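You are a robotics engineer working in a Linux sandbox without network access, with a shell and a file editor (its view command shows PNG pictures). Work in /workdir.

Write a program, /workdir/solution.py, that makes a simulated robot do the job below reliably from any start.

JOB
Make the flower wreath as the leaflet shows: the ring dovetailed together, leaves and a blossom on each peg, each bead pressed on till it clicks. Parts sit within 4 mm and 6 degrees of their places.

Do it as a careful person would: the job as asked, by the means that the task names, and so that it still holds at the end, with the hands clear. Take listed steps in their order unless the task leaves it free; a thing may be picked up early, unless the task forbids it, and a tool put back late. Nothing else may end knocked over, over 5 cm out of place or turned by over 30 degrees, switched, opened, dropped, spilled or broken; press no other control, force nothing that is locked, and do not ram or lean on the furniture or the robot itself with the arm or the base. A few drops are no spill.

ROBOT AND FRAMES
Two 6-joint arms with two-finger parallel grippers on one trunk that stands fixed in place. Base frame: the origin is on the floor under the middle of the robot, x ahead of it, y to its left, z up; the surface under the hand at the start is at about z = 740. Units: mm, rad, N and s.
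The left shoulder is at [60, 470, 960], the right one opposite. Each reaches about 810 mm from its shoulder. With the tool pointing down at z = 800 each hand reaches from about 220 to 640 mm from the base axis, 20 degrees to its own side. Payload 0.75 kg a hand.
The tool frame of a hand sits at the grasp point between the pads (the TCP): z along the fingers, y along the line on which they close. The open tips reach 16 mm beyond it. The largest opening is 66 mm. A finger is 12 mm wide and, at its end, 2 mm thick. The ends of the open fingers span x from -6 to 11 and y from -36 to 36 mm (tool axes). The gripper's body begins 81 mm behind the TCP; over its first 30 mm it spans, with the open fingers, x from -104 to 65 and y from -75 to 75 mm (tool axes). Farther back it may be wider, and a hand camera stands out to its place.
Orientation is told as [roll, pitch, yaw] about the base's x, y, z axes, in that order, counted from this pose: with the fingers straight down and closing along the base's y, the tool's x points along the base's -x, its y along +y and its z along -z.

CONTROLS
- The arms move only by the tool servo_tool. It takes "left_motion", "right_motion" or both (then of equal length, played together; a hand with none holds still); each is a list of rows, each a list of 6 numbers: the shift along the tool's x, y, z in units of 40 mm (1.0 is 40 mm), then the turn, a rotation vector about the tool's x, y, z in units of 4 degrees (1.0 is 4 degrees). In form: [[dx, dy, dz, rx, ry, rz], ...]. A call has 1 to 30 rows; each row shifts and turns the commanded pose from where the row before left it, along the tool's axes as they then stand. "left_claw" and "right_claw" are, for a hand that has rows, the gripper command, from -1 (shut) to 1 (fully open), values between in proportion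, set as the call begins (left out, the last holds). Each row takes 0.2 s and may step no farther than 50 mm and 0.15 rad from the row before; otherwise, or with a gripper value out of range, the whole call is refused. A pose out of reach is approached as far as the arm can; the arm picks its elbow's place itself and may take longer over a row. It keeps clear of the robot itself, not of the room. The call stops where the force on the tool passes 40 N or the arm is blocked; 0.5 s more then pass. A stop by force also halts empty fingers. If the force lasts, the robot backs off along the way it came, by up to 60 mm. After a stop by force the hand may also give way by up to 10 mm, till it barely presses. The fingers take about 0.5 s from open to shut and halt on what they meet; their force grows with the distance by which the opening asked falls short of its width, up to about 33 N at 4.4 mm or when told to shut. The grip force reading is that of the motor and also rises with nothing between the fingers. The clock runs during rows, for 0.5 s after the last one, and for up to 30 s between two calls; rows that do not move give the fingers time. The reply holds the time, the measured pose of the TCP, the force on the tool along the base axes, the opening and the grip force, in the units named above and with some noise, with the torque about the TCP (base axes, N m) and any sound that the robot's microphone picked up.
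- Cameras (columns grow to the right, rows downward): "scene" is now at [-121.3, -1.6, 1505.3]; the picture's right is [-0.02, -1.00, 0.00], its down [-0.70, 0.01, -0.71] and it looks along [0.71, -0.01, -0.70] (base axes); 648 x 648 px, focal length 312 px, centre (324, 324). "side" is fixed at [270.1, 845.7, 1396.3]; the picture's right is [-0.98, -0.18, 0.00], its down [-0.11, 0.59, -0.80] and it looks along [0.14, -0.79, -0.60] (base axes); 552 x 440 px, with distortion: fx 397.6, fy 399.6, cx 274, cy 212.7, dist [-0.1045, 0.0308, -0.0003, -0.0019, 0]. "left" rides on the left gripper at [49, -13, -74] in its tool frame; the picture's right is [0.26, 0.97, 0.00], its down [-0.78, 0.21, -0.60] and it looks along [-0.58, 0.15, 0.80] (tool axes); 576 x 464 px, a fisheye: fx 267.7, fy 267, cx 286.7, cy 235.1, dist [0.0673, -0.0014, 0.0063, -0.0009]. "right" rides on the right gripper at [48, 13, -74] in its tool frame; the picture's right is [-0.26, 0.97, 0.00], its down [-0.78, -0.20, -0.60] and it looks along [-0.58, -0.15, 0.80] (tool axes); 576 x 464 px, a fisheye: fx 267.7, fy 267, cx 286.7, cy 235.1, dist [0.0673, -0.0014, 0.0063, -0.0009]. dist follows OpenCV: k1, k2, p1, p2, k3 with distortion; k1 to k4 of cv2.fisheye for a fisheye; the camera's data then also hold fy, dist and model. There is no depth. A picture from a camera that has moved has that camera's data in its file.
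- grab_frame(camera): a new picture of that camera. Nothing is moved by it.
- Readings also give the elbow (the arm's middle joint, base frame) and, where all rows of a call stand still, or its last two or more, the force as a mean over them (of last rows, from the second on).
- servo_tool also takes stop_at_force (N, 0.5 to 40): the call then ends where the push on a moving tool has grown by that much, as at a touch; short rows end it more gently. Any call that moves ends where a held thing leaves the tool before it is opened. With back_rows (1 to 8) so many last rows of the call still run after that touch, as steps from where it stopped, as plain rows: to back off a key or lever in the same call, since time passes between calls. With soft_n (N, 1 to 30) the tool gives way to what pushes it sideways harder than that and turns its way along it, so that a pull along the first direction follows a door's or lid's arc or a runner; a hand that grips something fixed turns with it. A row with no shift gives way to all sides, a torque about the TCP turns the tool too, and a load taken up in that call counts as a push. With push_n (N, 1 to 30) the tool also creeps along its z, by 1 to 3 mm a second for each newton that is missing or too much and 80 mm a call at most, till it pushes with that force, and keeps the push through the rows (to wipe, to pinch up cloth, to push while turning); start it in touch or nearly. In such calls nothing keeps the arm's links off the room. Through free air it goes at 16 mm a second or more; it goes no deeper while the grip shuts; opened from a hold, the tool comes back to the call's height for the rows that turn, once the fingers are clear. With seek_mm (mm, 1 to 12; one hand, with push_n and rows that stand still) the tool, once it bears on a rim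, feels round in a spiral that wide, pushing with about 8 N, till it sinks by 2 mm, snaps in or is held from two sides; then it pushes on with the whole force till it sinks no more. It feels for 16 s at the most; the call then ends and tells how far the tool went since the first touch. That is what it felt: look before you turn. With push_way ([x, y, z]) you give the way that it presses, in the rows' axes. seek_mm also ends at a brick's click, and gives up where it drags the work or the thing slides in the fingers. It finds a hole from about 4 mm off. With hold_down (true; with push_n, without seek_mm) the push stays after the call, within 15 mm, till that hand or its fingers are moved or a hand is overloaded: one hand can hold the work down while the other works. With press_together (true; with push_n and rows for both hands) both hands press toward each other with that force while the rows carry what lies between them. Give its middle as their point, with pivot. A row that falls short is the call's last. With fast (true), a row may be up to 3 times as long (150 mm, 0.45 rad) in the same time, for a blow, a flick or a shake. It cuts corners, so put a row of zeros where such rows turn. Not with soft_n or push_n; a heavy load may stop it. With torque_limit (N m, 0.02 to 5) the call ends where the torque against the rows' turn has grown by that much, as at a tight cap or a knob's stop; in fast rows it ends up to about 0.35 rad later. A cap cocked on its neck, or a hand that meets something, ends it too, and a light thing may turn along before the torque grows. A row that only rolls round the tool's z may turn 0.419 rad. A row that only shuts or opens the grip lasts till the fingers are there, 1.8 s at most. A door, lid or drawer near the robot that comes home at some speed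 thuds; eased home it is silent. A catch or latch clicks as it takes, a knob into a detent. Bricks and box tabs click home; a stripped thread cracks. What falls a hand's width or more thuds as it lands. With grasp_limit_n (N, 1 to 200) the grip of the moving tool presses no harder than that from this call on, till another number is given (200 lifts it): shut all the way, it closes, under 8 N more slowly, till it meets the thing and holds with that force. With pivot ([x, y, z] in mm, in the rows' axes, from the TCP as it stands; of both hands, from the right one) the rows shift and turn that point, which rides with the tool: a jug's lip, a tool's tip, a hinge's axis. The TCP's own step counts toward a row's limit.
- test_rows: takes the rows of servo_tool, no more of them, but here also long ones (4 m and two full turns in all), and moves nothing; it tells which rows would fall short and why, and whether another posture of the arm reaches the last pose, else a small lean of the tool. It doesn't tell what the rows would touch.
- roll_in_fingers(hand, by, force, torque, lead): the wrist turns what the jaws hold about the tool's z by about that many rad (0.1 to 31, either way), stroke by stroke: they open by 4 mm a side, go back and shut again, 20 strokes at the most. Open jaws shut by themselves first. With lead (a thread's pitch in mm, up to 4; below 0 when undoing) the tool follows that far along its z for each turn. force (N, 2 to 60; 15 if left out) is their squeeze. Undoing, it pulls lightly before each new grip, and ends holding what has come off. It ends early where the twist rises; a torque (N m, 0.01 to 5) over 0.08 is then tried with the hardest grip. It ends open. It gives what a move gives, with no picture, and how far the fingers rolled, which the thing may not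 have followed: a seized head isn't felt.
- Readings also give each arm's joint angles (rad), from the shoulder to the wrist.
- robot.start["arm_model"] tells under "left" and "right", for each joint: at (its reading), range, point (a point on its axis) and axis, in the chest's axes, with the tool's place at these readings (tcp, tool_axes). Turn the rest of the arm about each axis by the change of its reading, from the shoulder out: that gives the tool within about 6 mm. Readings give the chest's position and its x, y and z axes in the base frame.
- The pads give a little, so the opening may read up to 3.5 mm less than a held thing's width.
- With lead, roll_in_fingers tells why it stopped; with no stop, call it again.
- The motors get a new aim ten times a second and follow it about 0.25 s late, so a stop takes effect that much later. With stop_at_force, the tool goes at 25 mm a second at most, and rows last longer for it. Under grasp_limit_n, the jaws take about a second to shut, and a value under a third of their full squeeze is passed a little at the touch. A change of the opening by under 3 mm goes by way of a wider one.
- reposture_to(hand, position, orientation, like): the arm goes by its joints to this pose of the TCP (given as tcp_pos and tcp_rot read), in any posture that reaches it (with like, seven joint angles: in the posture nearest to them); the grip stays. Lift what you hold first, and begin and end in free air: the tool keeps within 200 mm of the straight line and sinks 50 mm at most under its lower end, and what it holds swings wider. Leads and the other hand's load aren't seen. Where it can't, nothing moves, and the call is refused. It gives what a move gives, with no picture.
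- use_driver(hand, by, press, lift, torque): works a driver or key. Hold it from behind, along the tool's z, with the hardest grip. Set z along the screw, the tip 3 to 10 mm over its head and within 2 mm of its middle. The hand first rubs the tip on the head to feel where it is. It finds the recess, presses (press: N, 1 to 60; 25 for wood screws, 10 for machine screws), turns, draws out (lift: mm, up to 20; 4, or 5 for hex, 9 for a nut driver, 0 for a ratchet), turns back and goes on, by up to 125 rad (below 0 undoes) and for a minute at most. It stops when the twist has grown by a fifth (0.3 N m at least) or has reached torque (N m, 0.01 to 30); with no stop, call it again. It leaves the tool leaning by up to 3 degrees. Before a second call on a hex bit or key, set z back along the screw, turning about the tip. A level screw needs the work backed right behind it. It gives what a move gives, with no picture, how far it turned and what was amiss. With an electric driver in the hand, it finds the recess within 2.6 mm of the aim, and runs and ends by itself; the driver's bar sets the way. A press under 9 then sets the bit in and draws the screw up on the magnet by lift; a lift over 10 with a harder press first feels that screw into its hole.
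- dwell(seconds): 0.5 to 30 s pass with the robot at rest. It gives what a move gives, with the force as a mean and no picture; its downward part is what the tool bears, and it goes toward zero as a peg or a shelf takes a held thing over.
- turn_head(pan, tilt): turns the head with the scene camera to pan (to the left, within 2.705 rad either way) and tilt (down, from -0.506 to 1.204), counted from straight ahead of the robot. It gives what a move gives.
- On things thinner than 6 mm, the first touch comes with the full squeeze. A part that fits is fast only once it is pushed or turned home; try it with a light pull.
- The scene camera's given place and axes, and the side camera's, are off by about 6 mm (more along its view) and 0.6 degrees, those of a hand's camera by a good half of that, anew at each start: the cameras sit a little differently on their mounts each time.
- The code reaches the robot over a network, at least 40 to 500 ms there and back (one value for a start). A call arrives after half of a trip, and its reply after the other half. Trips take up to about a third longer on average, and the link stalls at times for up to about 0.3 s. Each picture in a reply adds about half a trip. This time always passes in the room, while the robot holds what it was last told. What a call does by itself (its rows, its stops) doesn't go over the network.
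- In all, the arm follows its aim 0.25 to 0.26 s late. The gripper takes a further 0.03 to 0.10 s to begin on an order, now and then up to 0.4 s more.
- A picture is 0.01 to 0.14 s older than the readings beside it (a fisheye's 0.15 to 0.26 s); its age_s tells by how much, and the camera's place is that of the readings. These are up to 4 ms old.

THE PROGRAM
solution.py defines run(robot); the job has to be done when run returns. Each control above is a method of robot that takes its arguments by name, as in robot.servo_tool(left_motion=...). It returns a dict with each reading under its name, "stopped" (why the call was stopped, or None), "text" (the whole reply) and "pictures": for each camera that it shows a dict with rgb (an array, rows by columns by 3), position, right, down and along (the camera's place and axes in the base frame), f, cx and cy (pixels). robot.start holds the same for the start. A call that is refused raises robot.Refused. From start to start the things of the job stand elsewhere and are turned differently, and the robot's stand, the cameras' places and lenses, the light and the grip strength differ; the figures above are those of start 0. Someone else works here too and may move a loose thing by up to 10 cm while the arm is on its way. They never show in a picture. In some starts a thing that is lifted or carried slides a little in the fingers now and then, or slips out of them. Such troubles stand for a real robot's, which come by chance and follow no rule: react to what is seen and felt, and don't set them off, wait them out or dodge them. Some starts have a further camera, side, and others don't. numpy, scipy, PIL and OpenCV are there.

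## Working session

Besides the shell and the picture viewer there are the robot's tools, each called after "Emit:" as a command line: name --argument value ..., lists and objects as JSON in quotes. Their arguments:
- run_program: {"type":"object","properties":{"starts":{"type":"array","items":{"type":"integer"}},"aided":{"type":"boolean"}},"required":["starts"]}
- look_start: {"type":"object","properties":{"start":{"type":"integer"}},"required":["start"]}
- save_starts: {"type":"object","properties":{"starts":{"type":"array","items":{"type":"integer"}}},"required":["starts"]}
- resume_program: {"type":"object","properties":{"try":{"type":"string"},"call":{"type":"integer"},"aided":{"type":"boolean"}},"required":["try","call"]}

Start 0 reads:
clock: 0.0
left_tcp_pos: [329.3, 129.6, 1022.5]
left_tcp_rot: [0.01, 0.009, -0.002]
left_ft_force: [0.1, 0.4, 0.6]
left_moment: [0.03, 0.0, 0.0]
left_gripper_width: 66.2
left_gripper_force: 0.1
left_joint angles: [0.901, 0.269, 0.0, 1.34, 0.0, 1.548, 0.899]
left_elbow: [146.5, 364.4, 1230.9]
right_tcp_pos: [261.4, -126.0, 1074.3]
right_tcp_rot: [-0.009, 0.004, 0.0]
right_ft_force: [0.7, 0.3, 0.5]
right_moment: [0.0, -0.01, 0.0]
right_gripper_width: 66.1
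right_gripper_force: 0.0
right_joint angles: [1.042, 0.143, 0.0, 1.344, 0.0, 1.667, 1.04]
right_elbow: [112.9, -378.4, 1249.8]
chest position: [0.1, -0.0, 960.0]
chest axes: [[1.0, 0.0, 0.0], [0.0, 1.0, 0.0], [0.0, 0.0, 1.0]]
head pan, tilt: [-0.019, 0.78]
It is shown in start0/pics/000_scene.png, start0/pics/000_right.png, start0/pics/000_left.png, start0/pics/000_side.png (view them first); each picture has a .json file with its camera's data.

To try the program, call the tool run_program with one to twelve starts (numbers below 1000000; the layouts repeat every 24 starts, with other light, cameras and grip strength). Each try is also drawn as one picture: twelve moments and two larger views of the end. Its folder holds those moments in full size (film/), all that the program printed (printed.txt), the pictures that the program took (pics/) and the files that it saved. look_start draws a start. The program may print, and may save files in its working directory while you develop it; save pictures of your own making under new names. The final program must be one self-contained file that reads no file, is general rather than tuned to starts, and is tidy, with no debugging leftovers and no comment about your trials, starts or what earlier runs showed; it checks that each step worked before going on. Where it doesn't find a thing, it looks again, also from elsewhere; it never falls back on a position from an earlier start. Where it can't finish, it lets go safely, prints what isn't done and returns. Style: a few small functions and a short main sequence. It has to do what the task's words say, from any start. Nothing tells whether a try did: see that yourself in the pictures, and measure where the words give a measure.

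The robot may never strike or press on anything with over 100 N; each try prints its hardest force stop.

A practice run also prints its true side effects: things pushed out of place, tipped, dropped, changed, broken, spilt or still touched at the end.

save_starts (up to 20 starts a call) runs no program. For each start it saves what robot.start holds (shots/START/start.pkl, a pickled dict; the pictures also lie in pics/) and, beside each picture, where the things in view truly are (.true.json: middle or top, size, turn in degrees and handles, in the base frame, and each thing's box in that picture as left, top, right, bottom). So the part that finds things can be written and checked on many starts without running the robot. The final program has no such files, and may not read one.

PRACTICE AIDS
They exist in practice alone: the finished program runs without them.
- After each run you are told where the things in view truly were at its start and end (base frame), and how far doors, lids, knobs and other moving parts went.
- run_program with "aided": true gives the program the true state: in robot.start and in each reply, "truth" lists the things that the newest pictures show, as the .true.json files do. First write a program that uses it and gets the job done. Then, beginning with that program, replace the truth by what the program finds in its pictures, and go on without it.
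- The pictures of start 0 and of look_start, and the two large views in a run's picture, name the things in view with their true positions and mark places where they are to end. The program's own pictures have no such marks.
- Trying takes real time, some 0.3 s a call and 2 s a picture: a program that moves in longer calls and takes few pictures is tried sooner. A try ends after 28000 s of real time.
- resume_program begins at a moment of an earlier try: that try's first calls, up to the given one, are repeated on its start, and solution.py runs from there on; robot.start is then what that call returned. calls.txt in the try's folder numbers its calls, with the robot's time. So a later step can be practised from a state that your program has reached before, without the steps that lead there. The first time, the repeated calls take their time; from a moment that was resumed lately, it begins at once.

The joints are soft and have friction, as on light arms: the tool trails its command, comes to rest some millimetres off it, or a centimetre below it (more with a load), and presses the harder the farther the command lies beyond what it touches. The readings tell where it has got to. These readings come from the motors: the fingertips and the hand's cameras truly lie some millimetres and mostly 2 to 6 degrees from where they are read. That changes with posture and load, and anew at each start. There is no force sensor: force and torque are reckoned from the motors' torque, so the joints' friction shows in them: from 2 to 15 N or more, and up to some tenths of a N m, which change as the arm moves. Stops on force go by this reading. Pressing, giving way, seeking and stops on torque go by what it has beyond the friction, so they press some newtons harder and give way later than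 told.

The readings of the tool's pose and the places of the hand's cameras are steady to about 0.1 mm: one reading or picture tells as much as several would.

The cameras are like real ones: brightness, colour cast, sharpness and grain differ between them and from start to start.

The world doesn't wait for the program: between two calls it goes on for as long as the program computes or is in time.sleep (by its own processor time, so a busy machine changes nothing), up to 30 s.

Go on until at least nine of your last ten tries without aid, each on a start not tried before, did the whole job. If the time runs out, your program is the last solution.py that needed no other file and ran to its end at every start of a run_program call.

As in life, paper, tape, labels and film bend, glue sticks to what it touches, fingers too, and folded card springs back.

```bash
cd /workdir && ls -laR . | head -50 && cat start0/pics/*.json | head -150; nproc; python3 -V
```

```text
.:
total 16
drwxr-xr-x  4 agent agent 4096 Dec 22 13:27 .
drwxr-xr-x 22 root  root  4096 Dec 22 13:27 ..
drwxr-xr-x  2 agent agent 4096 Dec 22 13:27 pics
drwxr-xr-x  3 agent agent 4096 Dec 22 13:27 start0

./pics:
total 8
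drwxr-xr-x 2 agent agent 4096 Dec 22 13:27 .
drwxr-xr-x 4 agent agent 4096 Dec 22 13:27 ..

./start0:
total 12
drwxr-xr-x 3 agent agent 4096 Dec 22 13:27 .
drwxr-xr-x 4 agent agent 4096 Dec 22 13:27 ..
drwxr-xr-x 2 agent agent 4096 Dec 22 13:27 pics

./start0/pics:
total 1552
drwxr-xr-x 2 agent agent   4096 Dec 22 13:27 .
drwxr-xr-x 3 agent agent   4096 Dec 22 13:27 ..
-rw-r--r-- 1 agent agent    272 Jan  1  1970 000_left.json
-rw-r--r-- 1 agent agent 361619 Jan  1  1970 000_left.png
-rw-r--r-- 1 agent agent    275 Jan  1  1970 000_right.json
-rw-r--r-- 1 agent agent 353239 Jan  1  1970 000_right.png
-rw-r--r-- 1 agent agent    196 Jan  1  1970 000_scene.json
-rw-r--r-- 1 agent agent 497323 Jan  1  1970 000_scene.png
-rw-r--r-- 1 agent agent    276 Jan  1  1970 000_side.json
-rw-r--r-- 1 agent agent 341416 Jan  1  1970 000_side.png
{"position": [280.3, 115.9, 1095.8], "right": [-0.2556, 0.9667, 0.0118], "down": [0.7807, 0.1992, 0.5925], "along": [0.5703, 0.1607, -0.8055], "f": 267.7, "cx": 286.7, "cy": 235.1, "fy": 267.0, "dist": [0.0673, -0.0014, 0.0063, -0.0009], "model": "fisheye", "age_s": 0.24}{"position": [213.0, -113.4, 1147.7], "right": [0.2544, 0.967, -0.0107], "down": [0.7787, -0.1982, 0.5952], "along": [0.5735, -0.1599, -0.8035], "f": 267.7, "cx": 286.7, "cy": 235.1, "fy": 267.0, "dist": [0.0673, -0.0014, 0.0063, -0.0009], "model": "fisheye", "age_s": 0.191}{"position": [-121.3, -1.6, 1505.3], "right": [-0.0194, -0.9998, 0.0], "down": [-0.7034, 0.0136, -0.7106], "along": [0.7105, -0.0138, -0.7036], "f": 312.3, "cx": 324.0, "cy": 324.0, "age_s": 0.04}{"position": [270.1, 845.7, 1396.3], "right": [-0.984, -0.1784, 0.0], "down": [-0.1074, 0.5926, -0.7983], "along": [0.1424, -0.7855, -0.6023], "f": 397.6, "cx": 274.0, "cy": 212.7, "fy": 399.6, "dist": [-0.1045, 0.0308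, -0.0003, -0.0019, 0], "model": "radial", "age_s": 0.035}2
Python 3.13.15
```

View /workdir/start0/pics/000_scene.png

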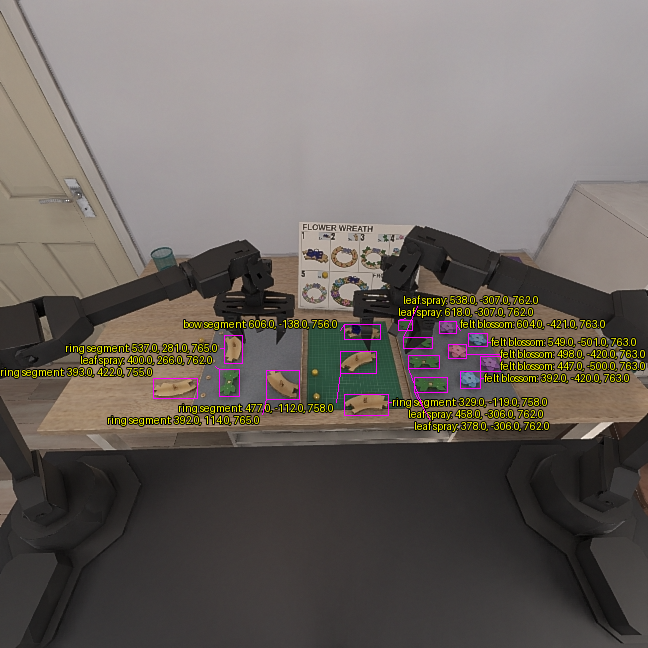

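View /workdir/start0/pics/000_right.png

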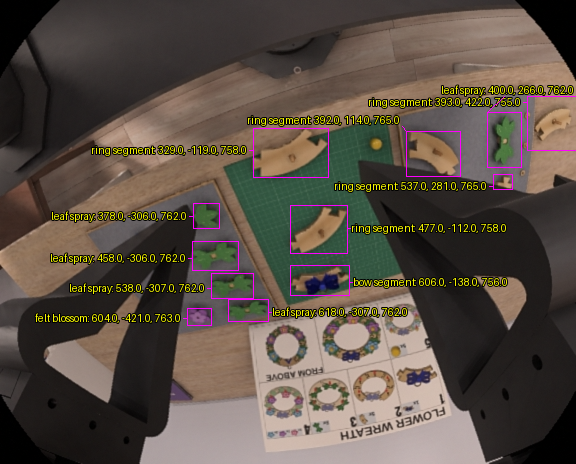

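View /workdir/start0/pics/000_left.png

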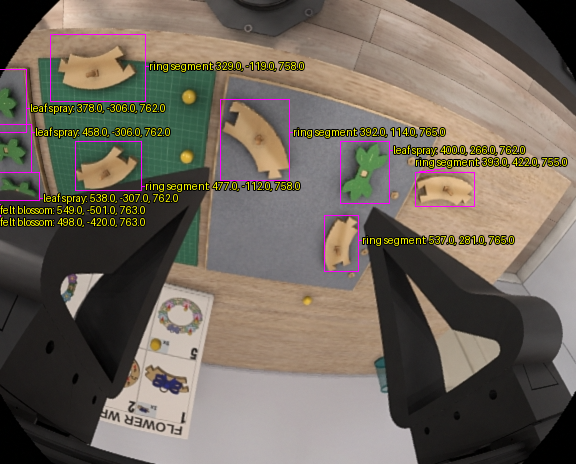

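View /workdir/start0/pics/000_side.png

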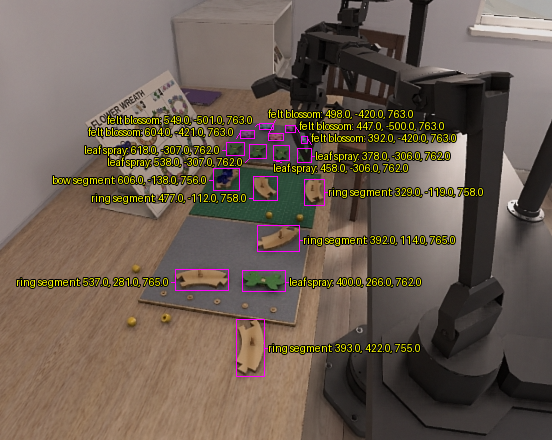

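Emit:
save_starts --starts '[0,1,2,3,4,5,6,7,8,9,10,11]'

```text
shots/0: start.pkl, pics/000_scene.true.json, pics/000_right.true.json, pics/000_left.true.json, pics/000_side.true.json
shots/1: start.pkl, pics/000_scene.true.json, pics/000_right.true.json, pics/000_left.true.json, pics/000_side.true.json
shots/2: start.pkl, pics/000_scene.true.json, pics/000_right.true.json, pics/000_left.true.json, pics/000_side.true.json
shots/3: start.pkl, pics/000_scene.true.json, pics/000_right.true.json, pics/000_left.true.json, pics/000_side.true.json
shots/4: start.pkl, pics/000_scene.true.json, pics/000_right.true.json, pics/000_left.true.json, pics/000_side.true.json
shots/5: start.pkl, pics/000_scene.true.json, pics/000_right.true.json, pics/000_left.true.json, pics/000_side.true.json
shots/6: start.pkl, pics/000_scene.true.json, pics/000_right.true.json, pics/000_left.true.json, pics/000_side.true.json
shots/7: start.pkl, pics/000_scene.true.json, pics/000_right.true.json, pics/000_left.true.json, pics/000_side.true.json
shots/8: start.pkl, pics/000_scene.true.json, pics/000_right.true.json, pics/000_left.true.json, pics/000_side.true.json
shots/9: start.pkl, pics/000_scene.true.json, pics/000_right.true.json, pics/000_left.true.json, pics/000_side.true.json
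shots/10: start.pkl, pics/000_scene.true.json, pics/000_right.true.json, pics/000_left.true.json, pics/000_side.true.json
shots/11: start.pkl, pics/000_scene.true.json, pics/000_right.true.json, pics/000_left.true.json, pics/000_side.true.json
```

Emit:
save_starts --starts '[12,13,14,15,16,17,18,19,20,21,22,23]'

```text
shots/12: start.pkl, pics/000_scene.true.json, pics/000_right.true.json, pics/000_left.true.json, pics/000_side.true.json
shots/13: start.pkl, pics/000_scene.true.json, pics/000_right.true.json, pics/000_left.true.json, pics/000_side.true.json
shots/14: start.pkl, pics/000_scene.true.json, pics/000_right.true.json, pics/000_left.true.json, pics/000_side.true.json
shots/15: start.pkl, pics/000_scene.true.json, pics/000_right.true.json, pics/000_left.true.json, pics/000_side.true.json
shots/16: start.pkl, pics/000_scene.true.json, pics/000_right.true.json, pics/000_left.true.json, pics/000_side.true.json
shots/17: start.pkl, pics/000_scene.true.json, pics/000_right.true.json, pics/000_left.true.json, pics/000_side.true.json
shots/18: start.pkl, pics/000_scene.true.json, pics/000_right.true.json, pics/000_left.true.json, pics/000_side.true.json
shots/19: start.pkl, pics/000_scene.true.json, pics/000_right.true.json, pics/000_left.true.json, pics/000_side.true.json
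shots/20: start.pkl, pics/000_scene.true.json, pics/000_right.true.json, pics/000_left.true.json, pics/000_side.true.json
shots/21: start.pkl, pics/000_scene.true.json, pics/000_right.true.json, pics/000_left.true.json, pics/000_side.true.json
shots/22: start.pkl, pics/000_scene.true.json, pics/000_right.true.json, pics/000_left.true.json, pics/000_side.true.json
shots/23: start.pkl, pics/000_scene.true.json, pics/000_right.true.json, pics/000_left.true.json, pics/000_side.true.json
```

```bash
cd /workdir && ls shots/0 shots/0/pics; cat shots/0/pics/000_scene.true.json; echo; python3 -c "
import pickle
d=pickle.load(open('shots/0/start.pkl','rb'))
for k,v in d.items():
    if k=='pictures':
        for c,p in v.items(): print(c,{a:(b if a!='rgb' else b.shape) for a,b in p.items()})
    else: print(k,':',v)
"; pip list 2>/dev/null; free -g
```

```text
shots/0:
pics
start.pkl

shots/0/pics:
000_left.json
000_left.png
000_left.true.json
000_right.json
000_right.png
000_right.true.json
000_scene.json
000_scene.png
000_scene.true.json
000_side.json
000_side.png
000_side.true.json
{"time_s": 0.0, "things": [{"name": "bow segment", "centre": [606.0, -138.0, 756.0], "size": [120.0, 70.0, 26.0], "yaw": -94.0, "tilt": 0, "foot_top_z": [743.0, 769.0], "box": [344, 324, 380, 339]}, {"name": "ring segment", "centre": [329.0, -119.0, 758.0], "size": [120.0, 52.0, 30.0], "yaw": -81.0, "tilt": 0, "foot_top_z": [743.0, 773.0], "box": [344, 394, 388, 415]}, {"name": "leaf spray", "centre": [618.0, -307.0, 762.0], "size": [94.0, 44.0, 4.0], "yaw": -90.0, "tilt": 0, "foot_top_z": [760.0, 764.0], "box": [398, 320, 412, 330]}, {"name": "felt blossom", "centre": [549.0, -501.0, 763.0], "size": [53.0, 52.0, 6.0], "yaw": -67.0, "tilt": 0, "foot_top_z": [760.0, 766.0], "box": [468, 333, 487, 346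]}, {"name": "ring segment", "centre": [393.0, 422.0, 755.0], "size": [120.0, 52.0, 30.0], "yaw": 101.0, "tilt": 0, "foot_top_z": [740.0, 770.0], "box": [153, 378, 197, 398]}, {"name": "leaf spray", "centre": [538.0, -307.0, 762.0], "size": [94.0, 44.0, 4.0], "yaw": -90.0, "tilt": 0, "foot_top_z": [760.0, 764.0], "box": [403, 337, 432, 348]}, {"name": "felt blossom", "centre": [604.0, -421.0, 763.0], "size": [53.0, 52.0, 6.0], "yaw": -44.0, "tilt": 0, "foot_top_z": [760.0, 766.0], "box": [439, 321, 456, 333]}, {"name": "ring segment", "centre": [537.0, 281.0, 765.0], "size": [120.0, 52.0, 30.0], "yaw": -167.0, "tilt": 0, "foot_top_z": [750.0, 780.0], "box": [224, 335, 242, 363]}, {"name": "leaf spray", "centre": [458.0, -306.0, 762.0], "size": [94.0, 44.0, 4.0], "yaw": -90.0, "tilt": 0, "foot_top_z": [760.0, 764.0], "box": [408, 355, 439, 368]}, {"name": "felt blossom", "centre": [498.0, -420.0, 763.0], "size": [53.0, 52.0, 6.0], "yaw": -21.0, "tilt": 0, "foot_top_z": [760.0, 766.0], "box": [448, 344, 466, 358]}, {"name": "ring segment", "centre": [477.0, -112.0, 758.0], "size": [120.0, 52.0, 30.0], "yaw": -59.0, "tilt": 0, "foot_top_z": [743.0, 773.0], "box": [340, 351, 376, 373]}, {"name": "leaf spray", "centre": [378.0, -306.0, 762.0], "size": [94.0, 44.0, 4.0], "yaw": -90.0, "tilt": 0, "foot_top_z": [760.0, 764.0], "box": [414, 377, 447, 392]}, {"name": "felt blossom", "centre": [447.0, -500.0, 763.0], "size": [53.0, 52.0, 6.0], "yaw": 2.0, "tilt": 0, "foot_top_z": [760.0, 766.0], "box": [480, 356, 500, 371]}, {"name": "ring segment", "centre": [392.0, 114.0, 765.0], "size": [120.0, 52.0, 30.0], "yaw": 50.0, "tilt": 0, "foot_top_z": [750.0, 780.0], "box": [266, 370, 299, 399]}, {"name": "leaf spray", "centre": [400.0, 266.0, 762.0], "size": [94.0, 44.0, 4.0], "yaw":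 0.0, "tilt": 0, "foot_top_z": [760.0, 764.0], "box": [219, 369, 239, 396]}, {"name": "felt blossom", "centre": [392.0, -420.0, 763.0], "size": [53.0, 52.0, 6.0], "yaw": 25.0, "tilt": 0, "foot_top_z": [760.0, 766.0], "box": [460, 371, 480, 388]}]}
stopped : None
text : clock: 0.0
left_tcp_pos: [329.3, 129.6, 1022.5]
left_tcp_rot: [0.01, 0.009, -0.002]
left_ft_force: [0.1, 0.4, 0.6]
left_moment: [0.03, 0.0, 0.0]
left_gripper_width: 66.2
left_gripper_force: 0.1
left_joint angles: [0.901, 0.269, 0.0, 1.34, 0.0, 1.548, 0.899]
left_elbow: [146.5, 364.4, 1230.9]
right_tcp_pos: [261.4, -126.0, 1074.3]
right_tcp_rot: [-0.009, 0.004, 0.0]
right_ft_force: [0.7, 0.3, 0.5]
right_moment: [0.0, -0.01, 0.0]
right_gripper_width: 66.1
right_gripper_force: 0.0
right_joint angles: [1.042, 0.143, 0.0, 1.344, 0.0, 1.667, 1.04]
right_elbow: [112.9, -378.4, 1249.8]
chest position: [0.1, -0.0, 960.0]
chest axes: [[1.0, 0.0, 0.0], [0.0, 1.0, 0.0], [0.0, 0.0, 1.0]]
head pan, tilt: [-0.019, 0.78]
clock : 0.0
left_tcp_pos : [329.3, 129.6, 1022.5]
left_tcp_rot : [0.01, 0.009, -0.002]
left_ft_force : [0.1, 0.4, 0.6]
left_moment : [0.03, 0.0, 0.0]
left_gripper_width : 66.2
left_gripper_force : 0.1
left_joint angles : [0.901, 0.269, 0.0, 1.34, 0.0, 1.548, 0.899]
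left_elbow : [146.5, 364.4, 1230.9]
right_tcp_pos : [261.4, -126.0, 1074.3]
right_tcp_rot : [-0.009, 0.004, 0.0]
right_ft_force : [0.7, 0.3, 0.5]
right_moment : [0.0, -0.01, 0.0]
right_gripper_width : 66.1
right_gripper_force : 0.0
right_joint angles : [1.042, 0.143, 0.0, 1.344, 0.0, 1.667, 1.04]
right_elbow : [112.9, -378.4, 1249.8]
chest position : [0.1, -0.0, 960.0]
chest axes : [[1.0, 0.0, 0.0], [0.0, 1.0, 0.0], [0.0, 0.0, 1.0]]
head pan, tilt : [-0.019, 0.78]
scene {'position': array([-121.3,   -1.6, 1505.3]), 'right': array([-0.0194, -0.9998,  0.    ]), 'down': array([-0.7034,  0.0136, -0.7106]), 'along': array([ 0.7105, -0.0138, -0.7036]), 'f': 312.3, 'cx': 324.0, 'cy': 324.0, 'age_s': 0.04, 'rgb': (648, 648, 3)}
right {'position': array([ 213. , -113.4, 1147.7]), 'right': array([ 0.2544,  0.967 , -0.0107]), 'down': array([ 0.7787, -0.1982,  0.5952]), 'along': array([ 0.5735, -0.1599, -0.8035]), 'f': 267.7, 'cx': 286.7, 'cy': 235.1, 'fy': 267.0, 'dist': array([ 0.0673, -0.0014,  0.0063, -0.0009]), 'model': 'fisheye', 'age_s': 0.191, 'rgb': (464, 576, 3)}
left {'position': array([ 280.3,  115.9, 1095.8]), 'right': array([-0.2556,  0.9667,  0.0118]), 'down': array([0.7807, 0.1992, 0.5925]), 'along': array([ 0.5703,  0.1607, -0.8055]), 'f': 267.7, 'cx': 286.7, 'cy': 235.1, 'fy': 267.0, 'dist': array([ 0.0673, -0.0014,  0.0063, -0.0009]), 'model': 'fisheye', 'age_s': 0.24, 'rgb': (464, 576, 3)}
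side {'position': array([ 270.1,  845.7, 1396.3]), 'right': array([-0.984 , -0.1784,  0.    ]), 'down': array([-0.1074,  0.5926, -0.7983]), 'along': array([ 0.1424, -0.7855, -0.6023]), 'f': 397.6, 'cx': 274.0, 'cy': 212.7, 'fy': 399.6, 'dist': array([-0.1045,  0.0308, -0.0003, -0.0019,  0.    ]), 'model': 'radial', 'age_s': 0.035, 'rgb': (440, 552, 3)}
arm_model : {'left': {'at': [0.90111, 0.26843, 0.0, 1.33954, 0.00052, 1.54741, 0.89884], 'range': [[-3.05433, 3.05433], [-1.81514, 1.22173], [0.0, 0.0], [0.03491, 3.10669], [-3.05433, 3.05433], [-1.8326, 2.19911], [-3.05433, 3.05433]], 'point': [[60.0, 470.0, -48.0], [60.0, 470.0, 0.0], [60.0, 470.0, 0.0], [145.0, 362.6, 273.5], [269.1, 205.9, 266.0], [331.2, 127.6, 262.3], [330.2, 128.7, 157.5]], 'axis': [[0.0, 0.0, -1.0], [0.784, 0.6208, 0.0], [0.0, 0.0, 0.0], [0.784, 0.6208, 0.0], [-0.6204, 0.7834, 0.0373], [0.784, 0.6208, -0.0005], [0.009, -0.0105, 0.9999]], 'slides': [False, False, False, False, False, False, False], 'tcp': [329.4, 129.7, 62.5], 'tool_axes': [[-1.0, 0.0013, 0.0082], [0.0013, 0.9999, 0.0105], [-0.0082, 0.0105, -0.9999]]}, 'right': {'at': [1.04144, 0.14224, 0.0, 1.34338, -0.00035, 1.66661, 1.04039], 'range': [[-3.05433, 3.05433], [-1.81514, 1.22173], [0.0, 0.0], [0.03491, 3.10669], [-3.05433, 3.05433], [-1.8326, 2.19911], [-3.05433, 3.05433]], 'point': [[60.0, -470.0, -48.1], [60.0, -470.0, 0.0], [60.0, -470.0, 0.0], [111.3, -382.4, 288.5], [211.9, -210.4, 305.5], [262.2, -124.4, 314.0], [261.7, -125.4, 209.3]], 'axis': [[0.0, 0.0, 1.0], [-0.8631, 0.505, 0.0], [0.0, 0.0, 0.0], [-0.8631, 0.505, 0.0], [0.5031, 0.86, 0.0851], [-0.8631, 0.505, -0.0003], [-0.0051, -0.0093, -0.9999]], 'slides': [False, False, False, False, False, False, False], 'tcp': [261.2, -126.3, 114.3], 'tool_axes': [[-1.0, -0.0003, 0.0043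], [-0.0003, 1.0, -0.0093], [-0.0043, -0.0093, -0.9999]]}}
               total        used        free      shared  buff/cache   available
Mem:               3           0           3           0           0           3
Swap:              0           0           0
```

```bash
cd /workdir && mkdir -p tmp && python3 -c "
import pickle, numpy as np, cv2
print(cv2.__version__, np.__version__)
import scipy; print(scipy.__version__)
for g in range(3):
    ims=[]
    for s in range(8*g,8*g+8):
        d=pickle.load(open(f'shots/{s}/start.pkl','rb'))
        im=d['pictures']['scene']['rgb'][200:460,90:560].copy()
        im=cv2.resize(im,None,fx=2,fy=2,interpolation=cv2.INTER_CUBIC)
        cv2.putText(im,str(s),(10,30),0,1,(255,0,0),2)
        ims.append(im)
        print(s,list(d['pictures']),d['left_tcp_pos'],d['right_tcp_pos'],d['head pan, tilt'],d['chest position'],d['pictures']['scene']['position'],d['pictures']['scene']['f'],d['pictures']['left']['f'],d['pictures']['left']['rgb'].shape)
    m=np.vstack([np.hstack(ims[i:i+2]) for i in range(0,8,2)])
    cv2.imwrite(f'tmp/m{g}.png',m[...,::-1])
"; df -h /workdir
```

```text
4.12.0 2.3.5
1.16.1
0 ['scene', 'right', 'left', 'side'] [329.3, 129.6, 1022.5] [261.4, -126.0, 1074.3] [-0.019, 0.78] [0.1, -0.0, 960.0] [-121.3   -1.6 1505.3] 312.3 267.7 (464, 576, 3)
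1 ['scene', 'right', 'left', 'side'] [431.9, 319.6, 999.4] [350.2, -47.0, 957.5] [0.141, 0.946] [-0.0, 0.0, 960.1] [-131.4   10.8 1491.8] 278.6 267.7 (464, 576, 3)
2 ['scene', 'right', 'left', 'side'] [341.4, 241.9, 1042.5] [284.5, -58.0, 1087.6] [0.202, 0.888] [-0.1, 0.1, 960.1] [-128.7   16.1 1496.4] 244.2 267.7 (464, 576, 3)
3 ['scene', 'right', 'left', 'side'] [326.3, 137.8, 991.2] [280.7, -73.2, 1086.6] [0.016, 1.044] [0.1, -0.1, 959.9] [-1.3710e+02  1.1000e+00  1.4848e+03] 301.7 267.7 (464, 576, 3)
4 ['scene', 'right', 'left', 'side'] [450.3, 260.2, 980.9] [326.3, -135.5, 1002.3] [0.077, 0.827] [0.2, -0.1, 959.9] [-124.     6.3 1501.3] 311.7 267.7 (464, 576, 3)
5 ['scene', 'right', 'left', 'side'] [342.7, 281.6, 1024.8] [391.5, -612.7, 942.2] [0.086, 0.99] [-0.0, -0.1, 960.1] [-133.8    6.3 1488.5] 271.0 267.7 (464, 576, 3)
6 ['scene', 'right', 'left', 'side'] [362.5, 208.6, 1004.8] [351.0, -48.8, 1006.6] [0.157, 0.752] [-0.0, 0.1, 960.2] [-121.    13.5 1507.8] 269.9 267.7 (464, 576, 3)
7 ['scene', 'right', 'left', 'side'] [333.2, 120.2, 1020.6] [329.1, -130.7, 1021.4] [-0.094, 0.813] [0.1, -0.1, 960.2] [-123.3   -7.9 1502.5] 264.1 267.7 (464, 576, 3)
8 ['scene', 'right', 'left', 'side'] [325.9, 137.8, 998.9] [383.4, -167.1, 987.1] [0.019, 1.054] [0.1, -0.1, 960.0] [-1.380e+02  1.300e+00  1.484e+03] 283.7 267.7 (464, 576, 3)
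9 ['scene', 'right', 'left', 'side'] [370.3, 194.3, 1001.4] [346.6, -69.1, 993.2] [0.106, 0.757] [0.0, -0.0, 959.9] [-120.6    9.2 1507.3] 293.4 267.7 (464, 576, 3)
10 ['scene', 'right', 'left', 'side'] [364.1, 206.3, 1036.5] [342.7, -87.2, 983.2] [0.117, 0.878] [-0.1, 0.1, 960.0] [-126.     9.5 1495.7] 243.6 267.7 (464, 576, 3)
11 ['scene', 'right', 'left', 'side'] [372.9, 190.6, 1017.8] [341.3, -94.4, 999.8] [0.089, 0.892] [0.2, 0.0, 960.0] [-127.6    7.  1496.1] 246.8 267.7 (464, 576, 3)
12 ['scene', 'right', 'left', 'side'] [340.8, 243.3, 1084.6] [341.3, -93.5, 1000.1] [0.065, 0.749] [0.0, 0.0, 960.1] [-119.9    5.6 1508.1] 278.9 267.7 (464, 576, 3)
13 ['scene', 'right', 'left', 'side'] [341.8, 92.3, 995.7] [319.5, -152.6, 1032.8] [0.052, 1.03] [-0.1, 0.1, 960.0] [-136.3    3.7 1485.7] 295.6 267.7 (464, 576, 3)
14 ['scene', 'right', 'left', 'side'] [284.7, 58.5, 1072.0] [365.5, -203.4, 1033.0] [-0.049, 0.822] [0.1, -0.0, 960.0] [-123.5   -4.1 1501.8] 294.1 267.7 (464, 576, 3)
15 ['scene', 'right', 'left', 'side'] [377.3, 180.4, 985.1] [321.1, -149.1, 1063.1] [-0.045, 0.843] [0.3, 0.0, 960.0] [-124.6   -3.7 1500.1] 244.2 267.7 (464, 576, 3)
16 ['scene', 'right', 'left', 'side'] [405.6, 239.6, 984.6] [279.9, -75.4, 1042.9] [0.059, 0.822] [0.0, 0.0, 960.1] [-123.6    5.  1501.7] 336.9 267.7 (464, 576, 3)
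17 ['scene', 'right', 'left', 'side'] [322.5, 147.4, 1043.2] [325.8, -139.1, 1008.2] [0.052, 0.777] [-0.0, -0.0, 960.2] [-121.3    4.5 1505.6] 327.8 267.7 (464, 576, 3)
18 ['scene', 'right', 'left', 'side'] [274.6, 95.1, 1082.1] [367.6, -199.1, 1042.7] [0.051, 0.724] [-0.1, 0.2, 960.0] [-118.8    4.5 1510.1] 330.3 267.7 (464, 576, 3)
19 ['scene', 'right', 'left', 'side'] [336.0, 111.9, 1015.8] [311.1, -168.3, 1065.4] [-0.044, 0.766] [0.1, 0.2, 960.0] [-120.6   -3.7 1506.6] 290.9 267.7 (464, 576, 3)
20 ['scene', 'right', 'left', 'side'] [356.2, 219.3, 1042.1] [339.8, -99.2, 1027.3] [0.084, 0.846] [0.1, 0.2, 960.0] [-125.     6.8 1499.7] 251.8 267.7 (464, 576, 3)
21 ['scene', 'right', 'left', 'side'] [307.6, 176.4, 1076.4] [346.7, -68.7, 988.5] [0.176, 1.044] [0.2, -0.0, 960.1] [-138.3   12.2 1484.7] 282.9 267.7 (464, 576, 3)
22 ['scene', 'right', 'left', 'side'] [323.7, 145.2, 1031.2] [314.9, -162.7, 1068.7] [-0.112, 0.939] [0.2, 0.2, 960.2] [-130.7   -8.6 1492.4] 320.1 267.7 (464, 576, 3)
23 ['scene', 'right', 'left', 'side'] [270.3, 105.8, 1061.9] [333.4, -119.1, 1025.5] [-0.035, 0.983] [0.2, 0.2, 960.0] [-133.    -2.6 1489.2] 324.7 267.7 (464, 576, 3)
Filesystem      Size  Used Avail Use% Mounted on
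/dev/vda        252G  1.5G   80G   2% /
```

View /workdir/tmp/m0.png

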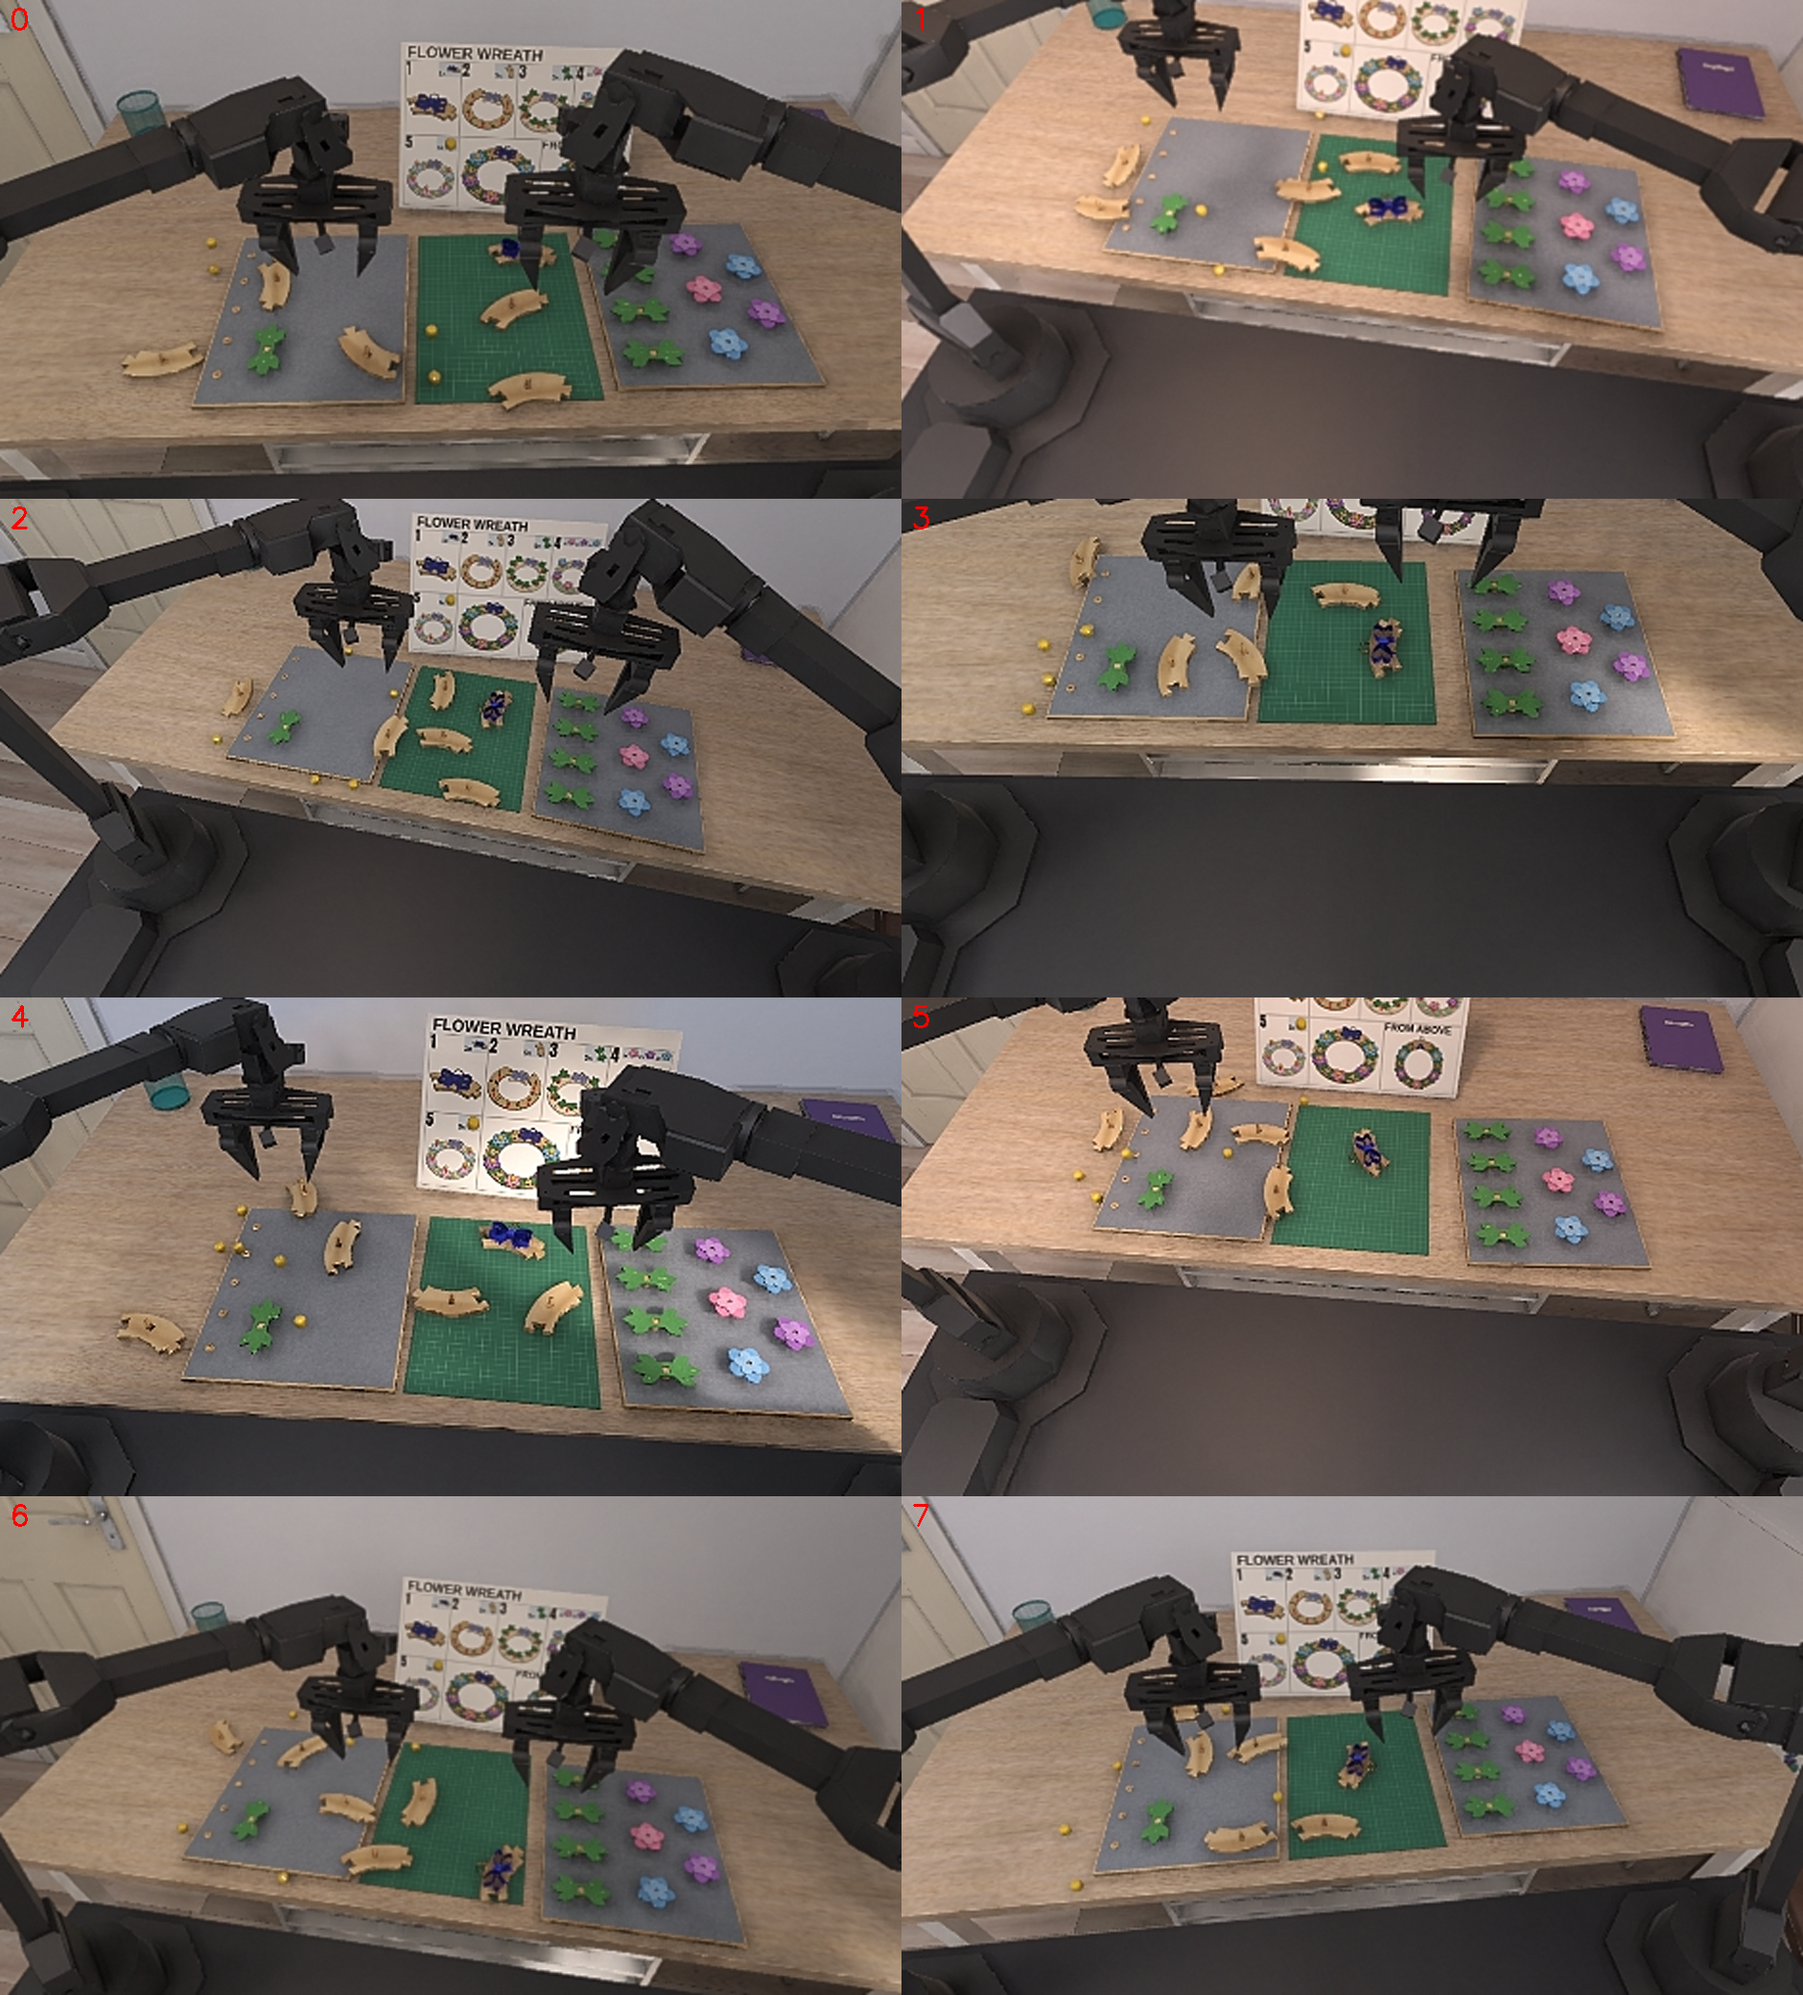

